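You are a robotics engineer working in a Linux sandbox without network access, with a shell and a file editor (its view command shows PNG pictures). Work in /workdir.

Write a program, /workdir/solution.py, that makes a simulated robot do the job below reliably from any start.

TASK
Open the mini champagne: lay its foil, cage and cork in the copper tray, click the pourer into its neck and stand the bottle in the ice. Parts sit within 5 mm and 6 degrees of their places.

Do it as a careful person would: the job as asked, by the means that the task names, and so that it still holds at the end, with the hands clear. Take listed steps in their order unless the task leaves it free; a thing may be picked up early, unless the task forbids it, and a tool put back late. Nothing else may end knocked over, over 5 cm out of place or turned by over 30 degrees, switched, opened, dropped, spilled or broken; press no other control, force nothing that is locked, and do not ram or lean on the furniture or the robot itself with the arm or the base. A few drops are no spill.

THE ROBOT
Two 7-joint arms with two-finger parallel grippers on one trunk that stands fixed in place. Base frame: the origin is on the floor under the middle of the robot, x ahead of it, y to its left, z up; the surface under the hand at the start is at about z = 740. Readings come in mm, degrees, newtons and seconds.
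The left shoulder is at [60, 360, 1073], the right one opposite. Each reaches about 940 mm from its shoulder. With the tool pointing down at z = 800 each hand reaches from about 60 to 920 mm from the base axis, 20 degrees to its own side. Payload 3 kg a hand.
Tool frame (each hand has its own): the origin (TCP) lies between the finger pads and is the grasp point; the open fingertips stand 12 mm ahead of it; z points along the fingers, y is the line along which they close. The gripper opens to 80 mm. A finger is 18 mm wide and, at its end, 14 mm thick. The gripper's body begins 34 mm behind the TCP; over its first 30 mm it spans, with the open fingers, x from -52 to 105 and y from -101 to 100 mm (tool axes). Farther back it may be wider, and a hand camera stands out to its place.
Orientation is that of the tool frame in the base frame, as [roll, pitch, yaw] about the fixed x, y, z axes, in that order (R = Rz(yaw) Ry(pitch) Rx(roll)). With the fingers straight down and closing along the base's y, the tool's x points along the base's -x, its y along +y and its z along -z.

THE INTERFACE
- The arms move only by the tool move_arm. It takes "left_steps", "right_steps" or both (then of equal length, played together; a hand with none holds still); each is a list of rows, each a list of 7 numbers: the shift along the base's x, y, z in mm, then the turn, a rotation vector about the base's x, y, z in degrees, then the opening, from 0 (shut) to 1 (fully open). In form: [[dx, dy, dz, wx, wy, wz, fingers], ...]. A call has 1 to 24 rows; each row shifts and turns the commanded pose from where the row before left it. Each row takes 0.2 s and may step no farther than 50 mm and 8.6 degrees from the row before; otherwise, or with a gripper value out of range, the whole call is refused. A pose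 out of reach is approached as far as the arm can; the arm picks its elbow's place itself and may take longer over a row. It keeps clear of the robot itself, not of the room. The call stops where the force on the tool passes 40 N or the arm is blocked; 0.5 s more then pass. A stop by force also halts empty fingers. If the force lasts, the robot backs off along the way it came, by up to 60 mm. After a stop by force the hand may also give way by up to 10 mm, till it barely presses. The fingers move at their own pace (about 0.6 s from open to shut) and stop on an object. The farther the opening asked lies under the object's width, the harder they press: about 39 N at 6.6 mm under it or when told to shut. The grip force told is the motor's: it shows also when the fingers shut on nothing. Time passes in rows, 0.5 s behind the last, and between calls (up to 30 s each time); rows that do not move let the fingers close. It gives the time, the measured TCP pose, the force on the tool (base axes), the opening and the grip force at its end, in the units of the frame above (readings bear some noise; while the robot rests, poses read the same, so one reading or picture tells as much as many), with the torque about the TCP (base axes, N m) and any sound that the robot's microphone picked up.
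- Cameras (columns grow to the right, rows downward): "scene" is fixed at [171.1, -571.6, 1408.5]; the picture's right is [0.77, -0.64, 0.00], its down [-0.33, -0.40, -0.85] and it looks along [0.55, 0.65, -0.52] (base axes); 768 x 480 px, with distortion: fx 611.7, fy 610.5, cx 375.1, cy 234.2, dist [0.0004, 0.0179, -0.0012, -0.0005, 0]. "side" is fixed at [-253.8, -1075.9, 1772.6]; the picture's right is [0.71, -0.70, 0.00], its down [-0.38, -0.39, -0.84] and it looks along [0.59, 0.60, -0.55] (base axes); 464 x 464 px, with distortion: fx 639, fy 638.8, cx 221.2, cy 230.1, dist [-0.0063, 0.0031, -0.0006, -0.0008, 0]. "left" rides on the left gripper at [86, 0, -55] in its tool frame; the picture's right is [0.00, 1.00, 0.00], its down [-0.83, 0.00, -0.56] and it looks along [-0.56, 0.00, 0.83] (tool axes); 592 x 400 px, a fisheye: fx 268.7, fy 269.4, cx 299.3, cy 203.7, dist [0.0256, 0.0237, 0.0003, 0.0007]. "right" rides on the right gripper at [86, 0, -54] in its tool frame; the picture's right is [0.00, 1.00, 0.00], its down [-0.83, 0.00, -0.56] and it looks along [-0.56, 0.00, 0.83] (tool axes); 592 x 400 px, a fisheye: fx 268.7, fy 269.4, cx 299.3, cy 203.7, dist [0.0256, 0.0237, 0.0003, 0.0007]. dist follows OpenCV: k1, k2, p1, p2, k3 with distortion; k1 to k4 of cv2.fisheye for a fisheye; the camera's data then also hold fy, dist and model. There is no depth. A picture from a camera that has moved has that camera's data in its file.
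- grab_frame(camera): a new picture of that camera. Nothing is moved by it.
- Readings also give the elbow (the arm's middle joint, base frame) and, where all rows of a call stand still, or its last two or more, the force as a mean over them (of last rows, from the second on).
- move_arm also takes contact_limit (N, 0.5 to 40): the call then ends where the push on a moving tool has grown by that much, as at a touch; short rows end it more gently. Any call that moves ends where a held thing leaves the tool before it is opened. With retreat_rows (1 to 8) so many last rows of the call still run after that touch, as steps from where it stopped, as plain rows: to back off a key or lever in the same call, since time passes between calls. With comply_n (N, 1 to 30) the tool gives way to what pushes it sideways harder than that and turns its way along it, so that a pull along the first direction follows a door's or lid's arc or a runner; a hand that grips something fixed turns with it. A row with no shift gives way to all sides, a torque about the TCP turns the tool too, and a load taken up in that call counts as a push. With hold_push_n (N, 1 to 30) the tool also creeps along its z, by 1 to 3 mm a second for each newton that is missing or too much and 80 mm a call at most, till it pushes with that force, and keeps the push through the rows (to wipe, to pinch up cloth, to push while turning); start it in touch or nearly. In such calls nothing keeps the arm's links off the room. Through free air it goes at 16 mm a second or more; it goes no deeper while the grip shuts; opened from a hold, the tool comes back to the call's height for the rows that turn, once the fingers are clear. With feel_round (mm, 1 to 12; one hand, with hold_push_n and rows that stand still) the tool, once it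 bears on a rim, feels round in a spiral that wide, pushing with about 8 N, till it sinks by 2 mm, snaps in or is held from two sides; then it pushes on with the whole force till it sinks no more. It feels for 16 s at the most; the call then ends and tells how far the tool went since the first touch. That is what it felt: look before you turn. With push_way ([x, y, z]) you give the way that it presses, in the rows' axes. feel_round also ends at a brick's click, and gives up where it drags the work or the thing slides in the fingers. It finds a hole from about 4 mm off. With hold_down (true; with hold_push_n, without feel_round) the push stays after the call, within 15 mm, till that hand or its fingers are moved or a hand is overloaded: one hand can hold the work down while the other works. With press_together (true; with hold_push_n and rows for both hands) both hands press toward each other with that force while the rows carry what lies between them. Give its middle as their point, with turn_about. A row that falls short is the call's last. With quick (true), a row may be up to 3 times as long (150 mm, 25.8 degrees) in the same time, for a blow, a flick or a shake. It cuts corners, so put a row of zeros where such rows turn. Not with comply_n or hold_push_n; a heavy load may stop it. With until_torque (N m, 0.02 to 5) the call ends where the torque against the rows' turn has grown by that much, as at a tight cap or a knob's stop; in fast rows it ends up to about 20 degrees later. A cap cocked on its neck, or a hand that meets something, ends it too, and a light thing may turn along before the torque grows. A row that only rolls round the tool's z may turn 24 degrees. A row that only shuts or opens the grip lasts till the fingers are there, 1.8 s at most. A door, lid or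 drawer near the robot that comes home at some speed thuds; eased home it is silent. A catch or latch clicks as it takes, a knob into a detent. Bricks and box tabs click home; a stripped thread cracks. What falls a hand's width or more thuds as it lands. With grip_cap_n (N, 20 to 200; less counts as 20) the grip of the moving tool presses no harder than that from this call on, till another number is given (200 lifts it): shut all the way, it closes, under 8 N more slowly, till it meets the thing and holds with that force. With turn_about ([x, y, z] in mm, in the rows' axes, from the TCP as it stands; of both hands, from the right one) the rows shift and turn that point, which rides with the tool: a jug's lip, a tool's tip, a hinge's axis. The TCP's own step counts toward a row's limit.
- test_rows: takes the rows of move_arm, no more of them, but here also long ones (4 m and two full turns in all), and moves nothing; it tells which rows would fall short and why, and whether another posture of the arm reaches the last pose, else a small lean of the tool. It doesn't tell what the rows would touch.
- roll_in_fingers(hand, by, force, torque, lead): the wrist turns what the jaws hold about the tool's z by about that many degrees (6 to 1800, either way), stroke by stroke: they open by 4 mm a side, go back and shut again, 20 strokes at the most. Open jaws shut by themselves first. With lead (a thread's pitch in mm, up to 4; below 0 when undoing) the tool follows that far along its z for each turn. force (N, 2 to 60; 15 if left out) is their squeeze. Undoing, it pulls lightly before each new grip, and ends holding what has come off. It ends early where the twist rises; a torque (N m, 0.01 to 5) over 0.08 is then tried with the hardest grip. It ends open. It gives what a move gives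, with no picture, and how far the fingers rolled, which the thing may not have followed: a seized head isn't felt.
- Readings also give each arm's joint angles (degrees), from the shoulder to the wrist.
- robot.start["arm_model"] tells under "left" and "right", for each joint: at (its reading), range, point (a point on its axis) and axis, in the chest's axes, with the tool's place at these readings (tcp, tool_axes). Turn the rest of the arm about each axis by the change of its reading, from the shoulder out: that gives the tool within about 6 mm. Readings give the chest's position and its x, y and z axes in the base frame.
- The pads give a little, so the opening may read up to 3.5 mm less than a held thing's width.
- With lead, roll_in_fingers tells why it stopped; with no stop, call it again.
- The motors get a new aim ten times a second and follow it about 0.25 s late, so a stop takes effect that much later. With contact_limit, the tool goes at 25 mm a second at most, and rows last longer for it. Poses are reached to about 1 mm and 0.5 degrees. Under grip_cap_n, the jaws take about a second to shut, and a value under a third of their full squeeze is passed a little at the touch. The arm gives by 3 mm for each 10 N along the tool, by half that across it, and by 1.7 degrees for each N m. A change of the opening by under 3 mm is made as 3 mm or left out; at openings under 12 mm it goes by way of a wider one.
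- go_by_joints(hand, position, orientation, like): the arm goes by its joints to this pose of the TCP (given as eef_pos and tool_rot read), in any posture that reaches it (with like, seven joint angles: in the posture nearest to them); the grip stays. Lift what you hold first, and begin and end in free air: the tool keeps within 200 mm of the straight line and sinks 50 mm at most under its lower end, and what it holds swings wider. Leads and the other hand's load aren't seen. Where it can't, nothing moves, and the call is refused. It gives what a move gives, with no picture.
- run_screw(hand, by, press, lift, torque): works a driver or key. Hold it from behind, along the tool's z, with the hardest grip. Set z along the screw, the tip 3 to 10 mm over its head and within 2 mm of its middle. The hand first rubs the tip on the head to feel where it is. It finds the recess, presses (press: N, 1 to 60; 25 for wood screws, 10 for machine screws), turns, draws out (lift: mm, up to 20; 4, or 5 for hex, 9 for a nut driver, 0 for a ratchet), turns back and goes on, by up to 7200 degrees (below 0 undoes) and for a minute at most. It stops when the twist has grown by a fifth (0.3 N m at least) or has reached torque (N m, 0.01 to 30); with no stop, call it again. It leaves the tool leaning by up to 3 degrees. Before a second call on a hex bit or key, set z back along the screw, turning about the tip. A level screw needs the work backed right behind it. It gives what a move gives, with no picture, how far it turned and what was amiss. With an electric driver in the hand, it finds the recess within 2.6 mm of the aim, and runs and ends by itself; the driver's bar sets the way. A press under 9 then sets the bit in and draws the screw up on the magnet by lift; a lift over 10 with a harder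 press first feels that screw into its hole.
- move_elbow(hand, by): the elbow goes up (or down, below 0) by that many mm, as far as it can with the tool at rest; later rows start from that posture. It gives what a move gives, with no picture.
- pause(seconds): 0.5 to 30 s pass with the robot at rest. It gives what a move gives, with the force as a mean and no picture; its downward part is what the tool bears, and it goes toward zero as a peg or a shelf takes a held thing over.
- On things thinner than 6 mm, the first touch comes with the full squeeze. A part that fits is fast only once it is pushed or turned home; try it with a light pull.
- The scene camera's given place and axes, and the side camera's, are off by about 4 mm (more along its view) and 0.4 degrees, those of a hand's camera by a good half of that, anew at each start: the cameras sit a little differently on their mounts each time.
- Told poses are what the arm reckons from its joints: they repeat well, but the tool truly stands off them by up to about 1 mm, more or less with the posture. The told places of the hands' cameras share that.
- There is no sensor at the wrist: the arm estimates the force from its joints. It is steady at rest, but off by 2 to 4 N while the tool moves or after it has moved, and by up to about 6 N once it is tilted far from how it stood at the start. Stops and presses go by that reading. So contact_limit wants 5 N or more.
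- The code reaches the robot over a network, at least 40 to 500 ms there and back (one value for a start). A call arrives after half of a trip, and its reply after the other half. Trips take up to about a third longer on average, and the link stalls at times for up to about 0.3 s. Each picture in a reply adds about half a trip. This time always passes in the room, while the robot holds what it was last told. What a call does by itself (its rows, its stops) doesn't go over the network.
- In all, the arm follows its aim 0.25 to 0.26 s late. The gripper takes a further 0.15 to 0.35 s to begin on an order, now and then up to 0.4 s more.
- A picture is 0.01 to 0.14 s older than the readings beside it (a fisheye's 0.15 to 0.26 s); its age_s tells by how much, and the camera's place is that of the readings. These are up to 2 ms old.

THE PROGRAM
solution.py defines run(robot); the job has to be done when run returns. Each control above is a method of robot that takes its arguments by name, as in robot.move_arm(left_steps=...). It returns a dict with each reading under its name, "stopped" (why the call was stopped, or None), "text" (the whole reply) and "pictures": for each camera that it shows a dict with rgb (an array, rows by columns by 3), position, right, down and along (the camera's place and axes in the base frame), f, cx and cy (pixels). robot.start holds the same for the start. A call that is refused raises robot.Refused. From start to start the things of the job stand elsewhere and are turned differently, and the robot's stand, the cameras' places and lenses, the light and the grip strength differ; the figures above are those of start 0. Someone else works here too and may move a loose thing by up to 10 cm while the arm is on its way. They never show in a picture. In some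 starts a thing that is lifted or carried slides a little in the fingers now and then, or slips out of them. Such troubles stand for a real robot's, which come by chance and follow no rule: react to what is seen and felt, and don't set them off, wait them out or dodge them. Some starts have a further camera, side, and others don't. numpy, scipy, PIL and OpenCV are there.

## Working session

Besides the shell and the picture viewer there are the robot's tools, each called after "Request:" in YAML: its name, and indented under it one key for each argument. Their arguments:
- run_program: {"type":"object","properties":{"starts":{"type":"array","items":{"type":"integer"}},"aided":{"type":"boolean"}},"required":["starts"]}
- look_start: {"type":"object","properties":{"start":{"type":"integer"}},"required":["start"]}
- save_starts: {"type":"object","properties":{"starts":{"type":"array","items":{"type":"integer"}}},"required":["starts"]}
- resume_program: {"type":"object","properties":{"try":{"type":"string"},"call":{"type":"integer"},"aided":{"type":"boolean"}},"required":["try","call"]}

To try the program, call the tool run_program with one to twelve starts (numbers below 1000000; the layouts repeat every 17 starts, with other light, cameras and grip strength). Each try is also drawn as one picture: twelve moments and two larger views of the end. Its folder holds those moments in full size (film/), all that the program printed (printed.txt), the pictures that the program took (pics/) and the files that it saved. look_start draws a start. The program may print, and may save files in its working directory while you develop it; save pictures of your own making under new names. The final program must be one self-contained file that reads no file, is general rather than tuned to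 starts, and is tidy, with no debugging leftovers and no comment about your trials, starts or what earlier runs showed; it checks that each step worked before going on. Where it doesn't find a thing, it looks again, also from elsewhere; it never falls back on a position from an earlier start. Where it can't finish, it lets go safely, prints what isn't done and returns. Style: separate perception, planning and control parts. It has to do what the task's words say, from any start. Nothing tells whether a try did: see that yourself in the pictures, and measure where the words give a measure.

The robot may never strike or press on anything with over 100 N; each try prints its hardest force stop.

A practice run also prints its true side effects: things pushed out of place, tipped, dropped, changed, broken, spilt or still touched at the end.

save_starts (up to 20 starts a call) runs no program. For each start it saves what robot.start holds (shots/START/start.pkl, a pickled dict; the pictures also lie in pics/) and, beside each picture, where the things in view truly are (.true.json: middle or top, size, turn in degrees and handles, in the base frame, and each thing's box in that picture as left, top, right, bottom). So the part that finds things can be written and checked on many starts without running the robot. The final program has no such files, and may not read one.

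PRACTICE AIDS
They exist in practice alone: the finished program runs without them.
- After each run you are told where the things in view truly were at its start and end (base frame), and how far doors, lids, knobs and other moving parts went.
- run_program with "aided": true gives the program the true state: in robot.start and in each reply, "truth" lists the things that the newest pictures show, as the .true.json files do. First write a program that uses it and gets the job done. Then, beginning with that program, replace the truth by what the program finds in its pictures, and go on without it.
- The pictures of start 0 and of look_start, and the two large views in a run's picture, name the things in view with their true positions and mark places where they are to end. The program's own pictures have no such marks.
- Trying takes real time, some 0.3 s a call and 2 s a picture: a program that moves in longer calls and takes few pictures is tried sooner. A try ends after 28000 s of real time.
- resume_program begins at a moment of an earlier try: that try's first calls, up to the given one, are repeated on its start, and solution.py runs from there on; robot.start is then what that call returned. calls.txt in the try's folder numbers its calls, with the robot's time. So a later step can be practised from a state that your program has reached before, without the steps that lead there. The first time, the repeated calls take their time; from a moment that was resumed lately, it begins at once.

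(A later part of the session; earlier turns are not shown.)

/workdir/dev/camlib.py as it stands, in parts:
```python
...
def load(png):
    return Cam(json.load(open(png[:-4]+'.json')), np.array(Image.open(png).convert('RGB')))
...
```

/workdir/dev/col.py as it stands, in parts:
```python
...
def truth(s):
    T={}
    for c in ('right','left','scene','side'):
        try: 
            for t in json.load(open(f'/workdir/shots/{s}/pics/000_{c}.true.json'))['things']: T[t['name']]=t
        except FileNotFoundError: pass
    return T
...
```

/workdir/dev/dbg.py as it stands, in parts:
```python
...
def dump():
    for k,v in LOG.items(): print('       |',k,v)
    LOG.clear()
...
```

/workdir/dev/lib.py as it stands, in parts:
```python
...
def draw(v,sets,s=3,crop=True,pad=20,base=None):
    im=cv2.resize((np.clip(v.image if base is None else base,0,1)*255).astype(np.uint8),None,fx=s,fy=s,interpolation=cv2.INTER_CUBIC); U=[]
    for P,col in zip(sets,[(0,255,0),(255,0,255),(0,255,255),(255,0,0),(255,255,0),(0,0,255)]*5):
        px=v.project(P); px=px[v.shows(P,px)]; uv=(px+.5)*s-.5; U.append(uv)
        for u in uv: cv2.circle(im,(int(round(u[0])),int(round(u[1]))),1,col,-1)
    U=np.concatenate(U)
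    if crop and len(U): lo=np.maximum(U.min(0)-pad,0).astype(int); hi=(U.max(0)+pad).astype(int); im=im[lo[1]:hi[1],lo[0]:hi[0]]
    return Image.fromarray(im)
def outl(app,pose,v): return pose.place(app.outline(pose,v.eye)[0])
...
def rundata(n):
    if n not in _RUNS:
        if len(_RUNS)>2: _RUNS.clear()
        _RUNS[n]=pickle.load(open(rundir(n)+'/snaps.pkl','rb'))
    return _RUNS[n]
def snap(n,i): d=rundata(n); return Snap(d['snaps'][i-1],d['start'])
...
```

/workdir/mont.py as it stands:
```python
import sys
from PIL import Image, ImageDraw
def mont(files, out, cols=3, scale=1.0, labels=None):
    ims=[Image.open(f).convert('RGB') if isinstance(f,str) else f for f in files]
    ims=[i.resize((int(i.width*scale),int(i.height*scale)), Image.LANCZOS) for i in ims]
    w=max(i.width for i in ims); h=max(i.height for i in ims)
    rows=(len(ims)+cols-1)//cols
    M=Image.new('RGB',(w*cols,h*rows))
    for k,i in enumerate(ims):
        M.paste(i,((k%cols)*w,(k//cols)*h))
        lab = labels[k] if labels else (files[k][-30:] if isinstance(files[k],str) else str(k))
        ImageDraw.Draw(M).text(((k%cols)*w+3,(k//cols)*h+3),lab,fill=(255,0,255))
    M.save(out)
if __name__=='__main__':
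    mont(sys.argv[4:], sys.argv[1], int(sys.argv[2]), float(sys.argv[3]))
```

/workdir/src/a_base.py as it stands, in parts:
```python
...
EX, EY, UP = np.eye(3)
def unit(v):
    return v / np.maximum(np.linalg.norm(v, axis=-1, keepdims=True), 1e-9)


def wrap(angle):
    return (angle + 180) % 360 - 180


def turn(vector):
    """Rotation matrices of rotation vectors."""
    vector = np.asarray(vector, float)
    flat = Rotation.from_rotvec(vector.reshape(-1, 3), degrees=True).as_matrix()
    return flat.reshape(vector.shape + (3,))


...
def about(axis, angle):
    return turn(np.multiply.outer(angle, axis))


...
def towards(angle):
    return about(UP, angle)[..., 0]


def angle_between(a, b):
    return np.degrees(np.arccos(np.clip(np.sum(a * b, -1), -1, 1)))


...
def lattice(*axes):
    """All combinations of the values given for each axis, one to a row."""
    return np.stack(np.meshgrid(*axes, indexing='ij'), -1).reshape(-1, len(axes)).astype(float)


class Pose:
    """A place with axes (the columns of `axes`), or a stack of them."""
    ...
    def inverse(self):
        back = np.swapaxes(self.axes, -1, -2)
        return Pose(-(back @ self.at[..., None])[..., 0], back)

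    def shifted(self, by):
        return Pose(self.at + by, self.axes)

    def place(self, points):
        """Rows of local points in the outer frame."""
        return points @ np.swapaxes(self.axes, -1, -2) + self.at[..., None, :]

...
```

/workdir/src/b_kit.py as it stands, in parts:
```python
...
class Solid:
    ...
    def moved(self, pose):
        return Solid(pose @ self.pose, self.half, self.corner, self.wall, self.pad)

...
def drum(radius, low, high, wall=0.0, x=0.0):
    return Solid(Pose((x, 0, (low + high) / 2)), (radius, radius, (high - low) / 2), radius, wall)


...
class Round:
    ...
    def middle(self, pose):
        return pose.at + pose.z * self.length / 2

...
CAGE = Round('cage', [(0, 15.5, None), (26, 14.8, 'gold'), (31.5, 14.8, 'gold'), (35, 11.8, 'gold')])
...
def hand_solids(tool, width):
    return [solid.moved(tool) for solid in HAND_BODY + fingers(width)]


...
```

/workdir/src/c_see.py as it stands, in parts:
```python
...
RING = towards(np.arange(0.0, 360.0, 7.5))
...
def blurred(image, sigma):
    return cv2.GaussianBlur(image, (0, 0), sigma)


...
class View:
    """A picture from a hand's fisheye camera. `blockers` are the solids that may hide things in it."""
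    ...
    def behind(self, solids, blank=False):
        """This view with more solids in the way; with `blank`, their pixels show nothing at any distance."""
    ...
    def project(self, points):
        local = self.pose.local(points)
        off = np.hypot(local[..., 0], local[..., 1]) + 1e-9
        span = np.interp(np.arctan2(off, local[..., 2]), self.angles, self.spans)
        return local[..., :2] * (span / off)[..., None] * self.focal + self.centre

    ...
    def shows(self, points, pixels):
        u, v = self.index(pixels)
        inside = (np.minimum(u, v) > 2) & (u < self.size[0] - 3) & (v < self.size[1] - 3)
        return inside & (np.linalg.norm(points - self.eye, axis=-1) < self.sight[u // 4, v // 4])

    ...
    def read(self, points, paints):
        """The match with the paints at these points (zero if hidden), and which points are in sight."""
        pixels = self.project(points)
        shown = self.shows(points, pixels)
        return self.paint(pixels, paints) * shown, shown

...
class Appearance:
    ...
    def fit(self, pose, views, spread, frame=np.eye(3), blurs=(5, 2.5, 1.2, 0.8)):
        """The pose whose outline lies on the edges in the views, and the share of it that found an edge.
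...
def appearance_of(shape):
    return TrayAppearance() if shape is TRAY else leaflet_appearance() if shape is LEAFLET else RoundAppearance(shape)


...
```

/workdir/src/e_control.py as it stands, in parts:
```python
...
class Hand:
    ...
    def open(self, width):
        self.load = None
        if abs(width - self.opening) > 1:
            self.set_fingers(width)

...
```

View /tmp/a.png

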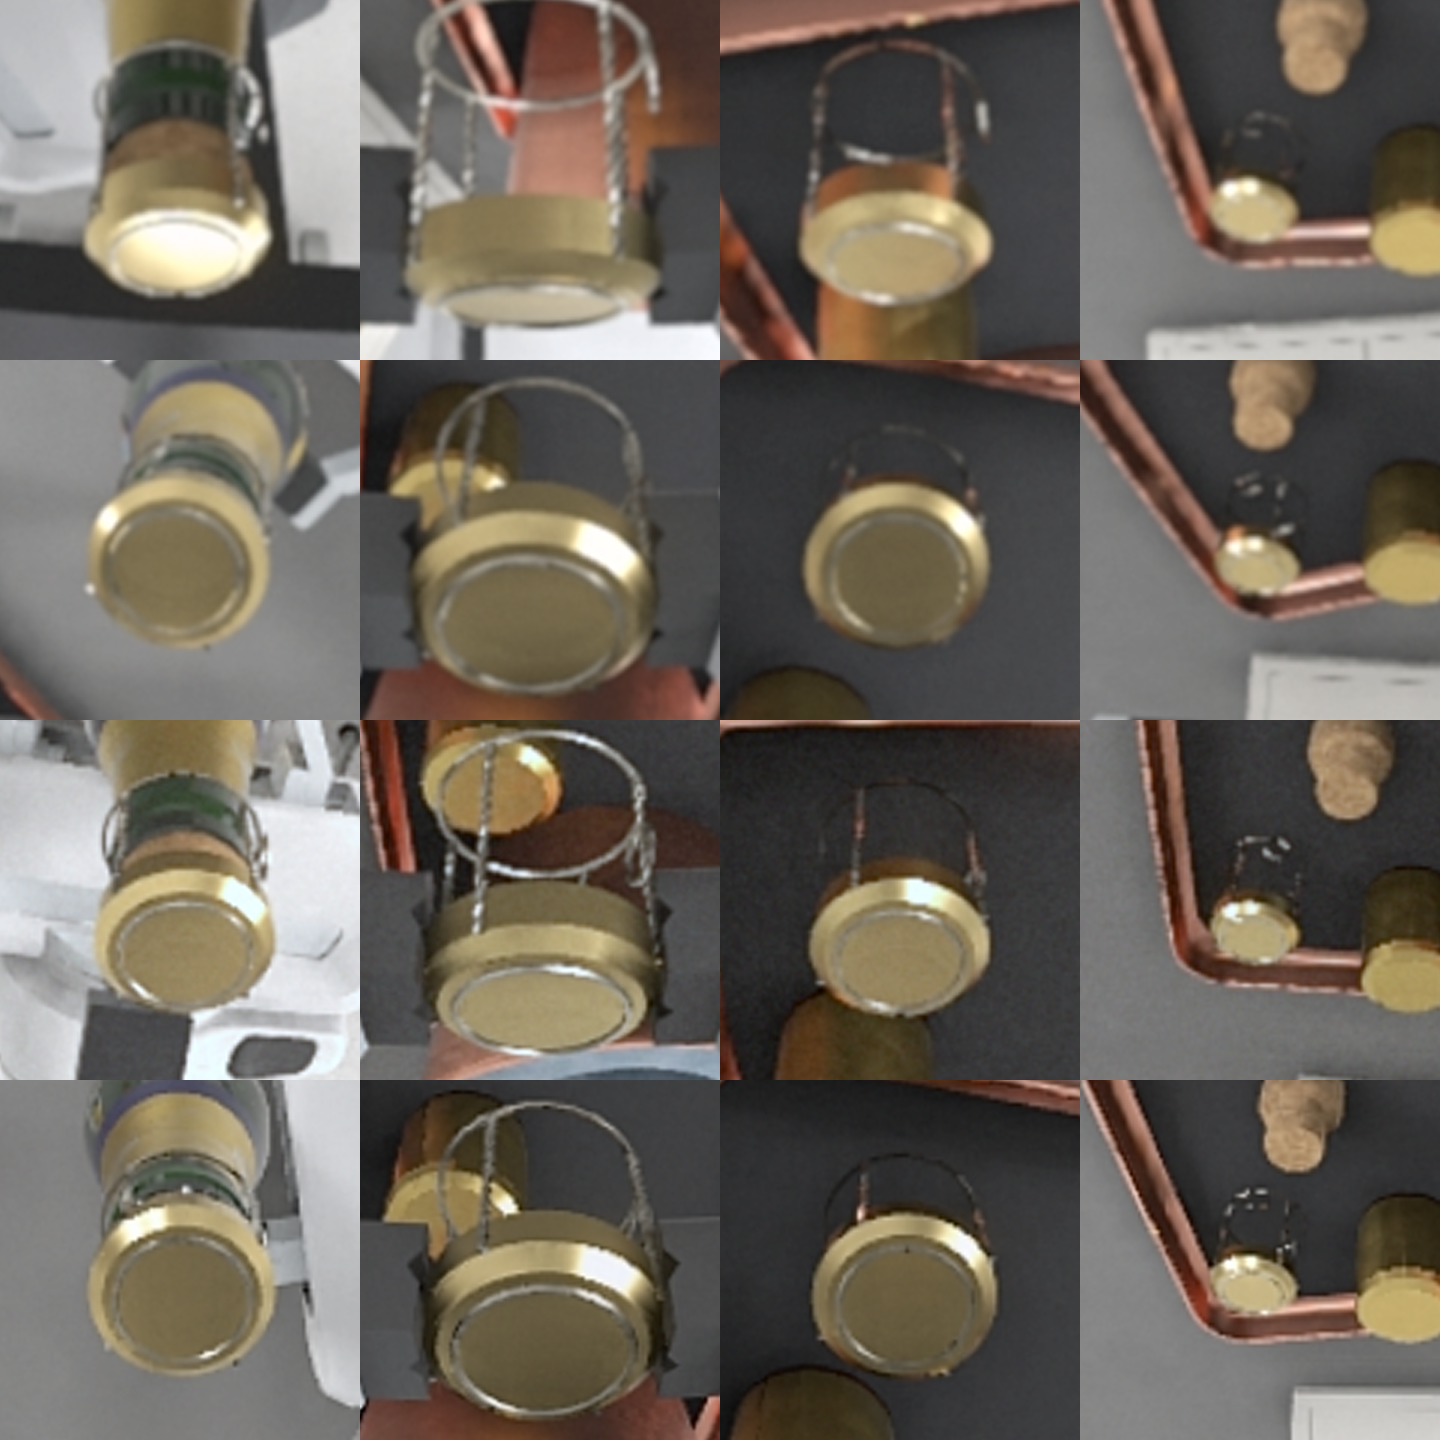

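```bash
cd /workdir/dev; export OMP_NUM_THREADS=1 OPENBLAS_NUM_THREADS=1; cat > wire0.py <<'E'
exec(open('lib.py').read())
D=[]
for d in sorted(glob.glob('../runs/03[18]*')+glob.glob('../runs/040*')+glob.glob('../runs/04[89]*')+glob.glob('../runs/05*')):
    run=(int(d[8:11]),int(d.split('start')[1]))
    try: S=rundata(run)['snaps']
    except Exception: continue
    for k in [k for k,x in enumerate(S) if x['load'] and x['load'][0]=='cage' and 'cage' in x['truth']][:1]:
        s=snap(run,k+1); D.append((run,s.d['picture'],s.d['mount'],(np.array(s.tool.at),np.array(s.tool.axes)),s.width,s.d['load'][1],s.truth['cage']))
pickle.dump(D,open('wire.pkl','wb')); print(len(D))
E
python wire0.py; cat > wire2.py <<'E'
exec(open('lib.py').read())
D=[(run,View(pic,Pose(*m),hand_solids(Pose(*tool),w)),Pose(*tool)@Pose(*held),t,Pose(*tool)) for run,pic,m,tool,w,held,t in pickle.load(open('wire.pkl','rb'))]
def wire_score(view, poses, points, along, d=2.6):
    places = poses.place(points); pixels = view.project(places)
    across = unit(view.project(poses.place(points+0.5*along)) - pixels)[..., ::-1] * (1, -1)
    level = np.log(blurred(view.image.mean(2), 0.7) + 0.05)
    on, a, b = (cv2.remap(level, (pixels + side * across).astype(np.float32), None, cv2.INTER_LINEAR) for side in (0, -d, d))
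    ridge = np.maximum(np.minimum(on - a, on - b), np.minimum(a - on, b - on))
    return (np.tanh(np.maximum(ridge,0)/0.25) * view.shows(places, pixels)).sum(1)
def cage_fit(view, pose, rl=15.2, rr=15.2, hr=0.7, d=2.6, sp=(1,1,2,3,3,.001)):
    pose, sup = appearance_of(CAGE).fit(pose, [view], sp, blurs=(2.5,1.2,0.8))
    view = view.behind([drum(14, 24, 35).moved(pose)])
    top = Pose(30*UP)
    tilts = lattice(*[np.arange(-9,9.1,0.75)]*2,[0])
    poses = pose @ top @ Pose(axes=turn(tilts)) @ top.inverse()
    sc = wire_score(view, poses, rr*RING+hr*UP, np.cross(UP,RING), d); ring=sc.max(); tl=tilts[sc.argmax()]
    pose = poses[sc.argmax()]
    turns = np.arange(-40.0, 40.1)
    legs = (rl * towards(np.arange(45.0, 360, 90))[:, None] + np.outer(np.linspace(3, 29, 20), UP)).reshape(-1,3)
    poses = pose @ Pose(axes=about(UP, turns))
    sc = wire_score(view, poses, legs, UP, d)
    sc = gaussian_filter1d(sc,1.0)
    pose=poses[sc.argmax()]
    return pose, turns[sc.argmax()], sc.max(), np.median(sc), ring, tl, legs, view
if __name__=='__main__':
  ims=[]
  for kw in ({},dict(rl=14.7),dict(rl=15.7),dict(rr=14.7),dict(rr=15.7),dict(d=2),dict(d=3.4),dict(sp=(.4,.4,2,1,1,.001))):
    E=[];Q=[];R=[]
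    for run,v,p,t,tool in D:
        r=cage_fit(v,p,**kw); E.append(wrap(r[0].yaw-t['yaw'])); Q.append(r[2]-r[3]); R.append(r[4])
        if not kw:
            print(run,np.round(E[-1],1),'turn',r[1],np.round(r[2:5],1),r[5][:2],t.get('tilt'),angle_between(r[0].z,UP).round(1),(t['centre']-CAGE.middle(r[0])).round(1))
            ims.append(draw(r[7],[r[0].place(r[6]),r[0].place(15.2*RING+.7*UP),outl(appearance_of(CAGE),r[0],v)],s=3).resize((300,360)))
    print(kw,np.round(E).astype(int),np.mean(E).round(1),np.std(E).round(1),np.min(Q).round(1),np.mean(Q).round(1),np.mean(R).round(1))
  W=Image.new('RGB',(1800,1080))
  for i,im in enumerate(ims[:18]): W.paste(im,(300*(i%6),360*(i//6)))
  W.save('/tmp/a.png')
E
python wire2.py
```

```text
20
(31, 1) 1.1 turn -4.0 [18.8  4.7 20.8] [-0.75  0.75] 6 6.8 [ 0.9  1.4 -1.6]
(31, 13) 4.2 turn 3.0 [19.2  5.2 22.3] [3.75 6.75] 1 2.8 [-0.8  0.8  0.5]
(31, 4) 6.9 turn 7.0 [13.6  5.7 18.7] [-4.5  -0.75] 2 1.2 [0.6 0.3 1.6]
(31, 7) -0.5 turn -3.0 [19.4  7.  36. ] [-1.5  1.5] 10 9.9 [-1.5  0.1  0.6]
(38, 1) 0.9 turn 1.0 [17.1  4.8 21. ] [-0.75 -2.25] 6 7.3 [ 0.3  0.9 -0.5]
(38, 13) 1.8 turn 0.0 [21.   6.1 24. ] [3.   3.75] 1 0.9 [0.3 1.  1. ]
(38, 16) -0.4 turn 6.0 [17.6  4.9 12.9] [-0.75 -3.75] 0 1.0 [-0.8 -0.8  0.9]
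(38, 4) 0.6 turn 3.0 [14.1  5.2 21.6] [-0.75  0.75] 1 1.1 [-0.1  2.  -0.3]
(38, 5) -0.3 turn 3.0 [14.1  6.6 23.8] [-3.75  3.75] 1 1.2 [0.3 0.8 0.8]
(38, 7) -0.7 turn -3.0 [23.1  4.3 10.6] [-2.25 -6.  ] 6 6.8 [-1.3 -0.4  0.4]
(40, 110) 2.1 turn 1.0 [13.   5.1 30.5] [0. 3.] 0 1.1 [-0.7  0.5  1.4]
(40, 112) 1.7 turn -2.0 [12.4  3.5 19.8] [ 0.   -5.25] 2 1.1 [-0.7  0.  -0.1]
(40, 113) -1.0 turn -19.0 [25.5  6.1 27.4] [0.75 1.5 ] 0 1.8 [-0.2  0.8 -0.1]
(40, 114) 2.0 turn -3.0 [20.4  5.9 24.6] [4.5 3. ] 0 1.1 [-1.  -0.6  0.8]
(40, 116) -0.5 turn -9.0 [21.8  3.7 19.5] [0.75 4.5 ] 1 2.6 [-0.1  0.2 -1. ]
(40, 117) 2.3 turn 7.0 [17.   8.3 17.1] [5.25 0.75] 0 0.7 [0.5 0.4 1.9]
(40, 119) 1.7 turn -2.0 [14.9  5.  17.9] [6.75 4.5 ] 2 4.0 [-0.3 -1.1  1.5]
(40, 120) -3.1 turn 0.0 [12.2  3.8 17.2] [ 2.25 -1.5 ] 7 9.0 [-1.2  0.5 -1.7]
(40, 121) -1.8 turn -4.0 [16.3  3.7 23. ] [-5.25  1.5 ] 1 2.0 [0.5 0.5 1.4]
(40, 128) -20.8 turn -22.0 [10.5  6.3 19. ] [5.25 1.5 ] 1 2.9 [ 1.  -0.4  1.6]
{} [  1   4   7   0   1   2   0   1   0  -1   2   2  -1   2  -1   2   2  -3  -2 -21] -0.2 5.2 4.2 11.8 21.4
{'rl': 14.7} [ 2  4  7  1  3  3 -1  8  2  0  0  4 -1  3  0 -1  3 -1  0  4] 1.9 2.5 4.0 8.5 21.4
{'rl': 15.7} [  7   8   5   1   0   8   0   5 -18   0   3   0  -1   1   7   4   1  -4  -2   0] 1.2 5.6 5.5 11.6 21.4
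{'rr': 14.7} [  0   9   6   0   0   8   0   7   4  -2   3   2  -1   1   6   1   2  -1  -2 -14] 1.3 4.8 4.4 11.6 19.4
{'rr': 15.7} [ -1   0   7   0   0   1   1   1   1  -1   1   3  -2   1  -2   0   2  -3  -1 -20] -0.6 4.8 6.2 10.9 19.1
{'d': 2} [  1   2   7   0   1   2   0   1   0  -2   1   2  -1   2   0   1   2  -2  -2 -20] -0.3 4.9 4.8 8.5 17.8
{'d': 3.4} [  1   4   7   1   1   4   0   7   0  -1   3   2  -1   2  -1   3   2  -3  -2 -21] 0.3 5.5 5.6 12.9 23.3
{'sp': (0.4, 0.4, 2, 1, 1, 0.001)} [  1   1   7   0  -1   2   1   0   1   0   2   2  -2   2   1   2   3  -2  -1 -18] -0.0 4.5 6.2 12.1 21.3
```

View /tmp/a.png

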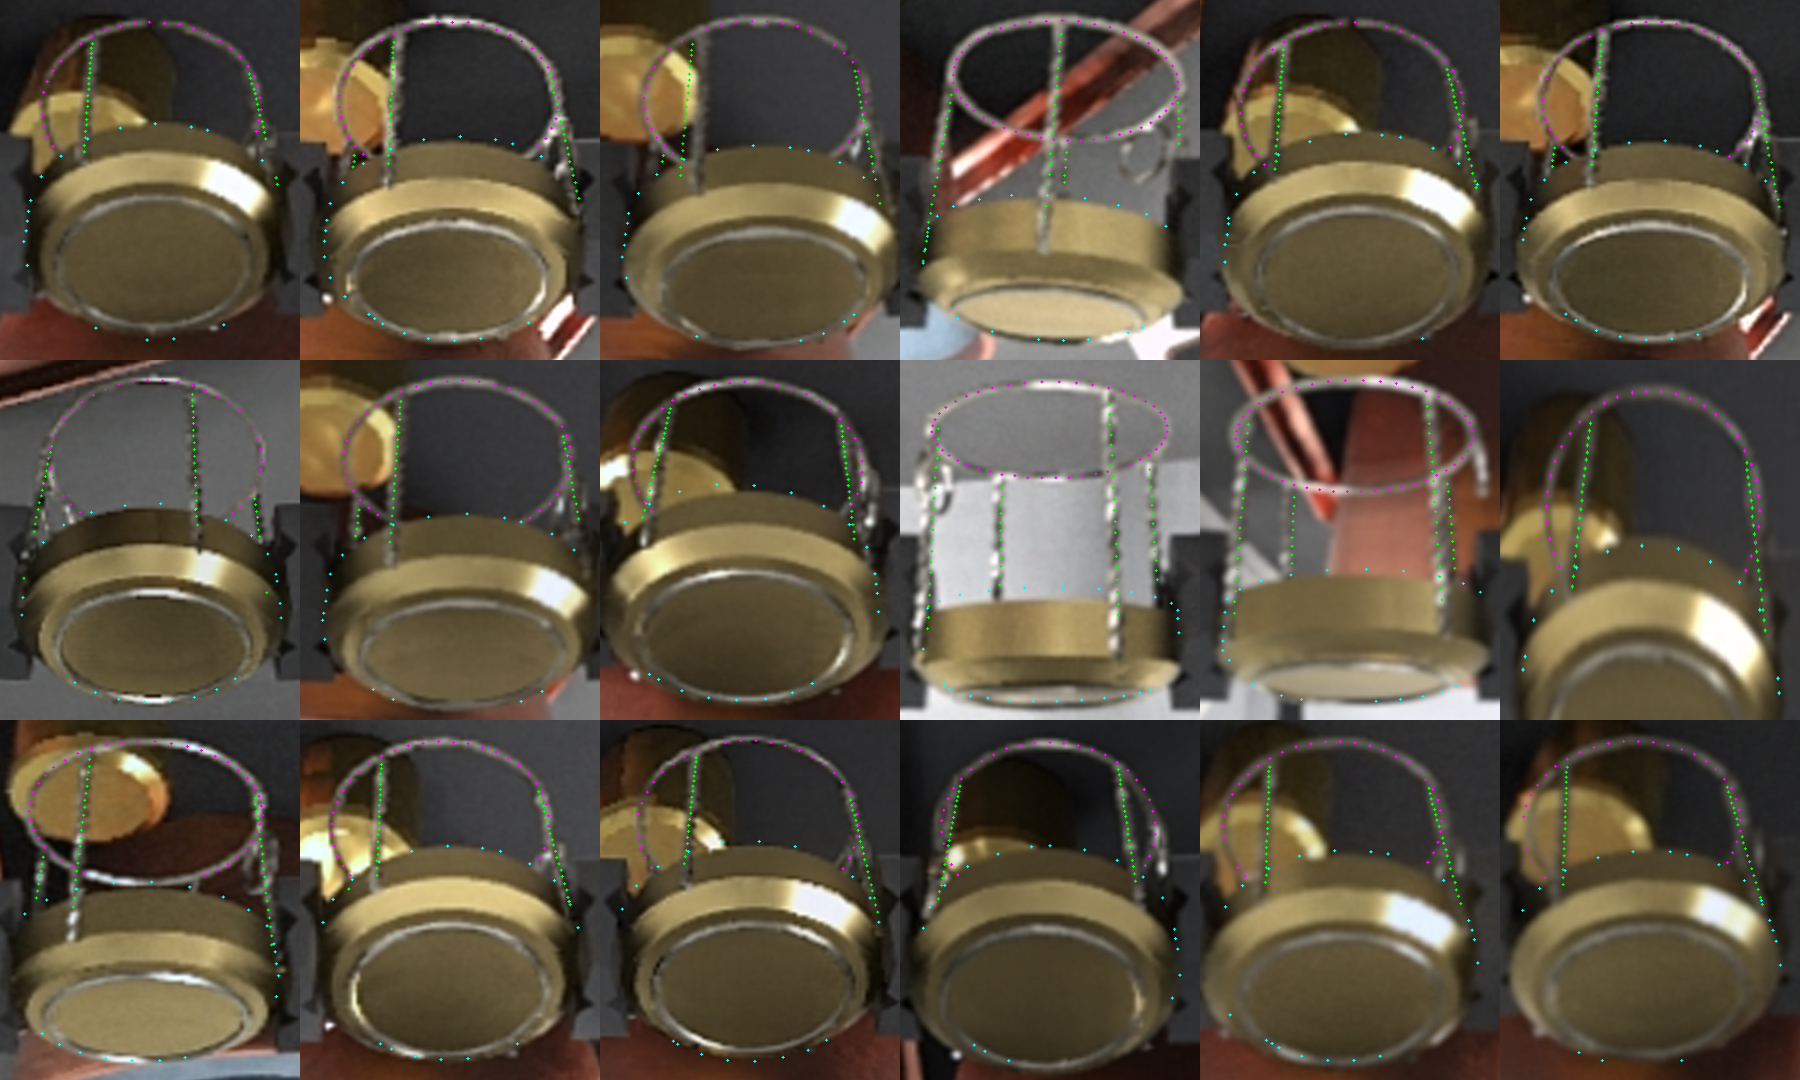

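```bash
cd /workdir/dev; export OMP_NUM_THREADS=1 OPENBLAS_NUM_THREADS=1; cat > wire3.py <<'E'
exec(open('lib.py').read())
D=[(run,View(pic,Pose(*m),hand_solids(Pose(*tool),w)),Pose(*tool)@Pose(*held),t,Pose(*tool)) for run,pic,m,tool,w,held,t in pickle.load(open('wire.pkl','rb'))]
def wire_score(view, poses, points, along, d=2.6, sc=0.25, mode=0, bl=0.7):
    places = poses.place(points); pixels = view.project(places)
    across = unit(view.project(poses.place(points+0.5*along)) - pixels)[..., ::-1] * (1, -1)
    level = np.log(blurred(view.image, bl) + 0.05)
    on, a, b = (cv2.remap(level, (pixels + side * across).astype(np.float32), None, cv2.INTER_LINEAR) for side in (0, -d, d))
    if mode==0: ridge=np.maximum(np.minimum(on - a, on - b), np.minimum(a - on, b - on)).max(-1)
    if mode==1: ridge=np.maximum(np.minimum(on - a, on - b), np.minimum(a - on, b - on))[...,2]
    if mode==2: ridge=np.linalg.norm(on-a,axis=-1)+np.linalg.norm(on-b,axis=-1)-np.linalg.norm(a-b,axis=-1); ridge/=3.4
    if mode==3: ridge=np.maximum(np.minimum(on - a, on - b), 0.5*np.minimum(a - on, b - on))[...,2]
    if mode==4: ridge=np.minimum(on - a, on - b)[...,2]
    return (np.tanh(np.maximum(ridge,0)/sc) * view.shows(places, pixels)).sum(1)
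def cage_fit(view, pose, rl=15.3, rr=15.2, hr=0.7, sp=(.4,.4,2,1,1,.001), prior=0, cap=True, **k):
    if cap: pose, sup = appearance_of(CAGE).fit(pose, [view], sp, blurs=(2.5,1.2,0.8))
    view = view.behind([drum(14, 24, 35).moved(pose)])
    top = Pose(30*UP)
    tilts = lattice(*[np.arange(-12,12.1,0.75)]*2,[0])
    poses = pose @ top @ Pose(axes=turn(tilts)) @ top.inverse()
    sc = wire_score(view, poses, rr*RING+hr*UP, np.cross(UP,RING), **k); ring=sc.max(); tl=tilts[sc.argmax()]
    pose = poses[sc.argmax()]
    turns = np.arange(-40.0, 40.1)
    legs = (rl * towards(np.arange(45.0, 360, 90))[:, None] + np.outer(np.linspace(3, 29, 20), UP)).reshape(-1,3)
    poses = pose @ Pose(axes=about(UP, turns))
    sc = wire_score(view, poses, legs, UP, **k)
    sc = gaussian_filter1d(sc,1.0)-prior*np.abs(turns)
    pose=poses[sc.argmax()]
    return pose, turns[sc.argmax()], sc.max(), sc[np.abs(turns-turns[sc.argmax()])>6].max(), ring, tl, legs, view
for kw in [dict(mode=m,d=d) for m in range(5) for d in (2.2,3)]+[dict(mode=m,cap=False) for m in (1,2,4)]:
    E=[];Q=[];R=[];X=[]
    for run,v,p,t,tool in D:
        r=cage_fit(v,p,**kw); E.append(wrap(r[0].yaw-t['yaw'])); Q.append(r[2]-r[3]); R.append(r[4]); X.append(np.linalg.norm((t['centre']-CAGE.middle(r[0]))[:2]))
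    print(*kw.values(),np.round(E).astype(int),np.mean(E).round(1),np.std(E).round(1),'Q',np.min(Q).round(1),np.mean(Q).round(1),np.mean(R).round(1),np.mean(X).round(1),np.max(X).round(1))
E
python wire3.py
```

```text
0 2.2 [ 0  0  8  0 -1  2  1  0  1 -1  2  2 -1  2  6  2  3 -2 -1 -8] 0.7 3.0 Q 0.2 6.2 21.2 0.9 1.7
0 3 [  0   1   7   0  -1   2   1   0   0  -1   2   1  -1   3   1   4   3  -3  -2 -20] -0.2 5.0 Q 0.1 6.9 24.9 0.9 1.7
1 2.2 [ 0  0  0  0 -1  1  1  6  1 -1  2  2 -1  1  1  2  2 -3  0 -8] 0.2 2.5 Q 0.5 5.4 19.6 0.9 1.8
1 3 [ 1  0  7  1 -1  2  1  0  0 -1  2  1  0  3  1  3  2 -3  0 -8] 0.5 2.7 Q 0.1 6.3 22.7 0.9 1.7
2 2.2 [  0   0   0   0  -1   1   1   0   1  -1   2   2  -1   2   0   2   3  -3  -1 -17] -0.6 4.0 Q 0.5 5.5 19.7 0.9 1.7
2 3 [  0   7   7   0  -1   7   1   0   0  -1   2   1  -1   3   0   3   3  -4  -2 -20] 0.2 5.4 Q 0.1 6.5 23.3 0.9 1.7
3 2.2 [-1  0  0  0 -1  1  1  0  1  1  2  2 -1  1  1  2  2 -3  0  7] 0.6 1.9 Q 1.1 5.3 19.1 1.0 2.3
3 3 [-1  0  0  0 -1  2  1  0  0  0  2  1  0  3  1  4  2 -3  0  7] 0.8 2.1 Q 0.2 6.2 22.2 0.9 1.7
4 2.2 [ -1   0  -1   0   0   1 -42   0   1   9   2   2  -1   2   1   2   2   2   0   7] -0.8 9.9 Q 0.1 6.1 18.6 1.0 2.3
4 3 [ -1   1   0   0   0   2 -15   0   1   2   2   1   0   3   2   4   1  -2   0   7] 0.3 4.1 Q 0.0 7.5 21.7 0.9 1.7
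1 False [-2  1  1 -1 -3  2  1  2  3 -1  0  2  1  3  0  3  2  2 -1  7] 1.0 2.1 Q 1.4 6.5 21.0 0.8 1.7
2 False [-3  1  2 -1 -3  7  1  2  2 -1  1  2  1  2  8  3  2  3 -2  0] 1.2 2.6 Q 0.5 6.2 21.3 0.8 1.7
4 False [ -2   1   0  -1  -2   2 -14  -2   3   3   0   2   1   0   0   3   1  -3  -1   7] -0.2 4.0 Q 0.0 7.6 20.0 0.8 1.9
```

```bash
cd /workdir/dev; export OMP_NUM_THREADS=1 OPENBLAS_NUM_THREADS=1; sed -n '1,/^    return pose, turns/p' wire3.py > wire4.py; cat >> wire4.py <<'E'
ims=[]
for run,v,p,t,tool in [D[-1],D[-3],D[6]]:
    r=cage_fit(v,p,mode=3,d=2.2); q=r[0]@Pose(axes=about(UP,wrap(t['yaw']-r[0].yaw))); print(run,r[1:6],t)
    ims.append(draw(r[7],[r[0].place(r[6]),r[0].place(15.2*RING+.7*UP),outl(appearance_of(CAGE),r[0],v),q.place(r[6])[::3]],s=6).resize((550,660)))
W=Image.new('RGB',(1650,660))
for i,im in enumerate(ims): W.paste(im,(550*i,0))
W.save('/tmp/a.png')
E
python wire4.py | cut -c1-250
```

```text
(40, 128) (np.float64(6.0), np.float64(9.807600975036621), np.float64(8.75042724609375), np.float32(17.128843), array([3.75, 0.  , 0.  ])) {'name': 'wire cage', 'centre': [853.0, -170.0, 860.0], 'size': [33.0, 31.0, 35.0], 'yaw': -32.0, 'tilt': 1, 'f
(40, 120) (np.float64(0.0), np.float64(7.687910556793213), np.float64(5.69191312789917), np.float32(15.218451), array([2.25, 0.  , 0.  ])) {'name': 'wire cage', 'centre': [879.0, -245.0, 864.0], 'size': [33.0, 31.0, 35.0], 'yaw': -65.0, 'tilt': 7, 'f
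(38, 16) (np.float64(7.0), np.float64(11.5656156539917), np.float64(6.746434211730957), np.float32(10.743401), array([-0.75, -1.5 ,  0.  ])) {'name': 'wire cage', 'centre': [725.0, 16.0, 862.0], 'size': [33.0, 31.0, 35.0], 'yaw': 87.0, 'tilt': 0, 'fo
```

View /tmp/a.png

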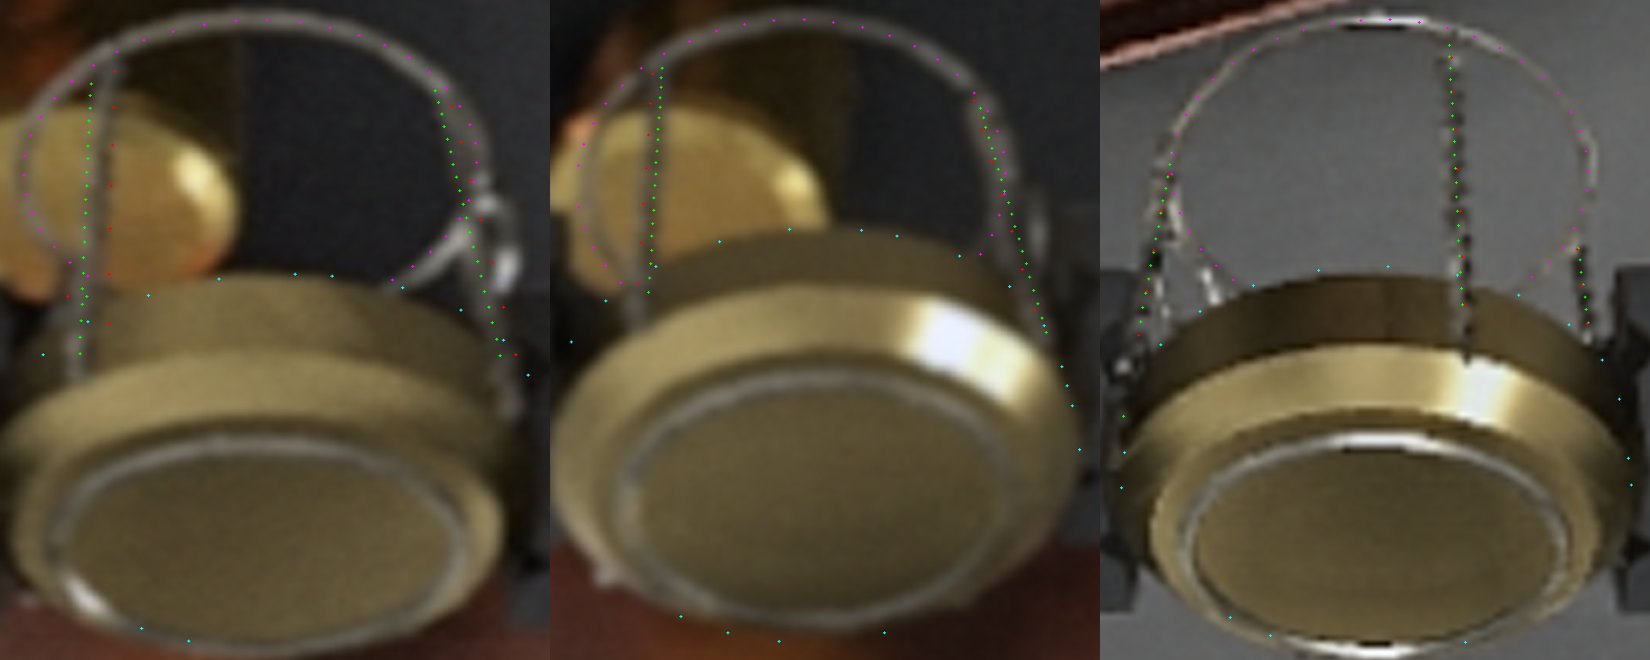

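```bash
cd /workdir/dev; export OMP_NUM_THREADS=1 OPENBLAS_NUM_THREADS=1; cat > wire5.py <<'E'
exec(open('lib.py').read())
D=[(run,View(pic,Pose(*m),hand_solids(Pose(*tool),w)),Pose(*tool)@Pose(*held),t,Pose(*tool)) for run,pic,m,tool,w,held,t in pickle.load(open('wire.pkl','rb'))]
def wire_score(view, poses, points, along, d=2.5, sc=0.25, dk=0.5, g=1.0):
    places = poses.place(points); pixels = view.project(places)
    across = unit(view.project(poses.place(points+0.5*along)) - pixels)[..., ::-1] * (1, -1)
    red,_,blue = cv2.split(np.log(blurred(view.image, 0.7) + 0.05))
    level=np.dstack([blue,-dk*blue,g*(blue-red)])
    on, a, b = (cv2.remap(level, (pixels + side * across).astype(np.float32), None, cv2.INTER_LINEAR) for side in (0, -d, d))
    ridge=(on-np.maximum(a,b)).max(-1)
    return (np.tanh(np.maximum(ridge,0)/sc) * view.shows(places, pixels)).sum(1)
def cage_fit(view, pose, rl=15.3, rr=15.2, hr=0.7, rt=10.5, ht=34.5, prior=0, lat=2, **k):
    side=unit(np.cross(pose.z,view.eye-pose.at))
    moves=lattice(np.arange(-lat,lat+.1,0.25),np.arange(-12,5,0.4))
    poses=pose.shifted(moves@np.stack([side,pose.z]))
    sc = wire_score(view, poses, rt*RING+ht*UP, np.cross(UP,RING), **k); topq=sc.max(); mv=moves[sc.argmax()]; pose=poses[sc.argmax()]
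    view = view.behind([drum(14, 24, 35).moved(pose)])
    top = Pose(ht*UP)
    tilts = lattice(*[np.arange(-12,12.1,0.75)]*2,[0])
    poses = pose @ top @ Pose(axes=turn(tilts)) @ top.inverse()
    sc = wire_score(view, poses, rr*RING+hr*UP, np.cross(UP,RING), **k); ring=sc.max(); tl=tilts[sc.argmax()]
    pose = poses[sc.argmax()]
    turns = np.arange(-40.0, 40.1)
    legs = (rl * towards(np.arange(45.0, 360, 90))[:, None] + np.outer(np.linspace(3, 29, 20), UP)).reshape(-1,3)
    poses = pose @ Pose(axes=about(UP, turns))
    sc = wire_score(view, poses, legs, UP, **k)
    sc = gaussian_filter1d(sc,1.0)-prior*np.abs(turns)
    pose=poses[sc.argmax()]
    return pose, turns[sc.argmax()], sc.max(), sc[np.abs(turns-turns[sc.argmax()])>6].max(), ring, tl, legs, view, topq, mv
if __name__=='__main__':
 for kw in [dict(rt=r) for r in (9.5,10,10.5,11,11.5)]+[dict(d=d) for d in (2,3)]+[dict(g=1.6),dict(dk=1),dict(rl=15),dict(rl=15.6),dict(sc=.15),dict(sc=.4)]:
    E=[];Q=[];R=[];X=[];T=[];M=[]
    for run,v,p,t,tool in D:
        r=cage_fit(v,p,**kw); E.append(wrap(r[0].yaw-t['yaw'])); Q.append(r[2]-r[3]); R.append(r[4]); X.append(np.linalg.norm((t['centre']-CAGE.middle(r[0]))[:2])); T.append(r[8]); M.append(r[9])
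    print(kw,np.round(E).astype(int),np.mean(E).round(1),np.std(E).round(1),'Q',np.min(Q).round(1),np.mean(Q).round(1),np.mean(R).round(1),np.mean(T).round(1),'X',np.mean(X).round(1),np.max(X).round(1),np.mean(M,0),np.std(M,0))
E
python wire5.py
```

```text
{'rt': 9.5} [  0   1   7 -12   0   2   1   0   2 -10   0   1   1   2   0   3   1   0   3   1] 0.0 4.1 Q 0.1 6.4 20.9 16.1 X 1.4 4.2 [-0.2  0.6] [0.97 1.84]
{'rt': 10} [ 0  0  7  1 -1  1  1  1  0 -5  2  1  1  0  7  1  1 -2  1  1] 0.8 2.5 Q 1.0 7.1 21.6 21.7 X 1.3 2.3 [-0.09  0.5 ] [1.   1.34]
{'rt': 10.5} [ 0  0  7  1 -1  1  1  1  0 -5 -4  1  1  1  7  1  2 -2  1  1] 0.6 2.7 Q 0.8 6.7 21.1 26.8 X 1.3 2.5 [-0.11  0.6 ] [1.03 1.23]
{'rt': 11} [ 0 -1  6  2 -1  0  3  1  2 -5 31  1  2  2  1  0  0 -2  1  2] 2.2 6.9 Q 0.2 6.8 21.0 22.2 X 1.4 6.0 [-0.1  -0.38] [1.09 2.74]
{'rt': 11.5} [-2  2  0  2 -3  1  1  0  0  2 31  2  1  1  1  1  2 -2 -1  3] 2.0 6.8 Q 0.8 7.1 20.5 18.6 X 1.2 5.9 [ 0.14 -0.66] [0.77 2.8 ]
{'d': 2} [ -1   0   6   3  -1   1   0   1   1 -13  -5   1   2   1   8   0   2  -2   1   1] 0.2 3.9 Q 0.1 5.2 17.8 21.4 X 1.3 2.5 [-0.09  0.58] [1.04 1.26]
{'d': 3} [ 0  0 39  1 -1  1  1  1  0  1 -4  1  1  1  2  1  0 -2  1  1] 2.2 8.5 Q 0.1 7.9 23.2 29.7 X 1.2 2.5 [-0.07  0.58] [0.97 1.26]
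{'g': 1.6} [ 0  0 39  1 -1  1  1  1  0 -8 -4  2  1  1  1  1  1 -2  1  1] 1.8 8.8 Q 0.0 7.4 22.0 29.0 X 1.3 2.5 [-0.14  0.62] [1.02 1.24]
{'dk': 1} [ 0  0  7  1 -1  1  1  1  0 -3 -4  1  1  1  1  1  2 -2  1  1] 0.4 2.0 Q 0.2 6.1 21.5 27.4 X 1.2 2.5 [-0.1  0.6] [1.03 1.23]
{'rl': 15} [  0   1   8   2   0   1   1   1   1  -5  -4   3   1   1   2 -33   2   0   1   3] -0.8 7.7 Q 0.3 8.3 21.1 26.8 X 1.3 2.5 [-0.11  0.6 ] [1.03 1.23]
{'rl': 15.6} [-1  0  1  1 -2  1  2  4  0  6 -3  0  1  0 10  2  7 -2  7  1] 1.7 3.2 Q 0.2 4.3 21.1 26.8 X 1.3 2.5 [-0.11  0.6 ] [1.03 1.23]
{'sc': 0.15} [ 0  0  1  1  0  1  1  1  0 -3 -4  1  1  1  2  1  2 -2  1  1] 0.2 1.4 Q 1.1 7.9 24.8 32.8 X 1.2 2.5 [-0.1  0.6] [0.99 1.26]
{'sc': 0.4} [ 0  0  7  1 -1  1  1  1  1 -8 -5  1  1  1  1  1  1 -2  1  1] 0.1 2.8 Q 0.0 5.1 17.1 20.7 X 1.3 2.5 [-0.11  0.6 ] [1.03 1.23]
```

```bash
cd /workdir/dev; export OMP_NUM_THREADS=1 OPENBLAS_NUM_THREADS=1; sed -i 's/^ for kw in .*/ for kw in [dict(sc=sc,dk=dk,rl=rl,prior=0.1) for sc in (.07,.12) for dk in (.5,1) for rl in (15.1,15.3)]+[dict(sc=.1,dk=1,rl=15.2,d=d,prior=.1) for d in (2.2,2.8,3.2)]:/' wire5.py; python wire5.py | cut -c1-200
```

```text
{'sc': 0.07, 'dk': 0.5, 'rl': 15.1, 'prior': 0.1} [ 0  1  7  3  1  2  1  1  1 -3 -3  2  1  2  2  0  2 -1  1  2] 1.0 2.0 Q 2.1 11.5 28.5 39.2 X 1.2 2.4 [-0.11  0.6 ] [1.   1.25]
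{'sc': 0.07, 'dk': 0.5, 'rl': 15.3, 'prior': 0.1} [ 0  0  7  3  0  2  1  1  0 -4 -3  1  1  2  2  1  1 -2  1  1] 0.7 2.1 Q 1.3 9.9 28.5 39.2 X 1.2 2.4 [-0.11  0.6 ] [1.   1.25]
{'sc': 0.07, 'dk': 1, 'rl': 15.1, 'prior': 0.1} [  0   1   7   3   1   1   1   1   1  -3  -2  -9   1   2   2 -10   2  -1   1   2] -0.0 3.7 Q 0.5 10.7 29.0 39.8 X 1.1 2.4 [-0.16  0.58] [0.93 1.27]
{'sc': 0.07, 'dk': 1, 'rl': 15.3, 'prior': 0.1} [ 0  0  7  3  0  2  1  1  0 -4 -3  1  1  2  2  1  1 -2  1  1] 0.7 2.1 Q 1.6 9.0 29.0 39.8 X 1.1 2.4 [-0.16  0.58] [0.93 1.27]
{'sc': 0.12, 'dk': 0.5, 'rl': 15.1, 'prior': 0.1} [ 0  1  7  3  1  1  1  1  1 -3 -3  2  1  2  2  0  2 -1  1  2] 1.0 2.0 Q 2.6 11.4 26.1 35.1 X 1.2 2.4 [-0.11  0.6 ] [1.   1.26]
{'sc': 0.12, 'dk': 0.5, 'rl': 15.3, 'prior': 0.1} [ 0  0  6  3  0  2  1  1  0 -3 -3  1  1  2  2  1  1 -2  1  1] 0.7 1.9 Q 1.0 9.4 26.1 35.1 X 1.2 2.4 [-0.11  0.6 ] [1.   1.26]
{'sc': 0.12, 'dk': 1, 'rl': 15.1, 'prior': 0.1} [ 0  1  7  3  1  1  1  1  1 -3 -4  2  1  2  2  0  1 -1  1  2] 0.9 2.1 Q 0.8 10.4 26.5 35.7 X 1.2 2.5 [-0.1   0.58] [1.   1.26]
{'sc': 0.12, 'dk': 1, 'rl': 15.3, 'prior': 0.1} [ 0  0  7  3  0  2  1  1  0 -3 -4  1  1  2  2  1  1 -2  1  1] 0.7 2.1 Q 0.8 8.6 26.5 35.7 X 1.2 2.5 [-0.1   0.58] [1.   1.26]
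{'sc': 0.1, 'dk': 1, 'rl': 15.2, 'd': 2.2, 'prior': 0.1} [ 0  1  7  1  0  1  1  1  2 -3 -3  1  1  1  2 -1  2 -2  1  1] 0.6 2.0 Q 1.4 9.7 26.1 34.8 X 1.2 2.4 [-0.1   0.62] [0.96 1.24]
{'sc': 0.1, 'dk': 1, 'rl': 15.2, 'd': 2.8, 'prior': 0.1} [ 0  1  7  0  0  2  1  1  0 -6 -2 -9  1  2  2  1  1 -2  1  1] 0.0 3.1 Q 0.1 10.3 28.6 38.8 X 1.1 2.4 [-0.1   0.56] [0.87 1.26]
{'sc': 0.1, 'dk': 1, 'rl': 15.2, 'd': 3.2, 'prior': 0.1} [ 0  1  7  1 -1  1  1  2  0  0  1 -9  1  2  2  1  0 -1  0  2] 0.5 2.8 Q 0.3 9.6 29.6 39.8 X 1.3 4.5 [-0.09  0.46] [0.81 1.44]
```

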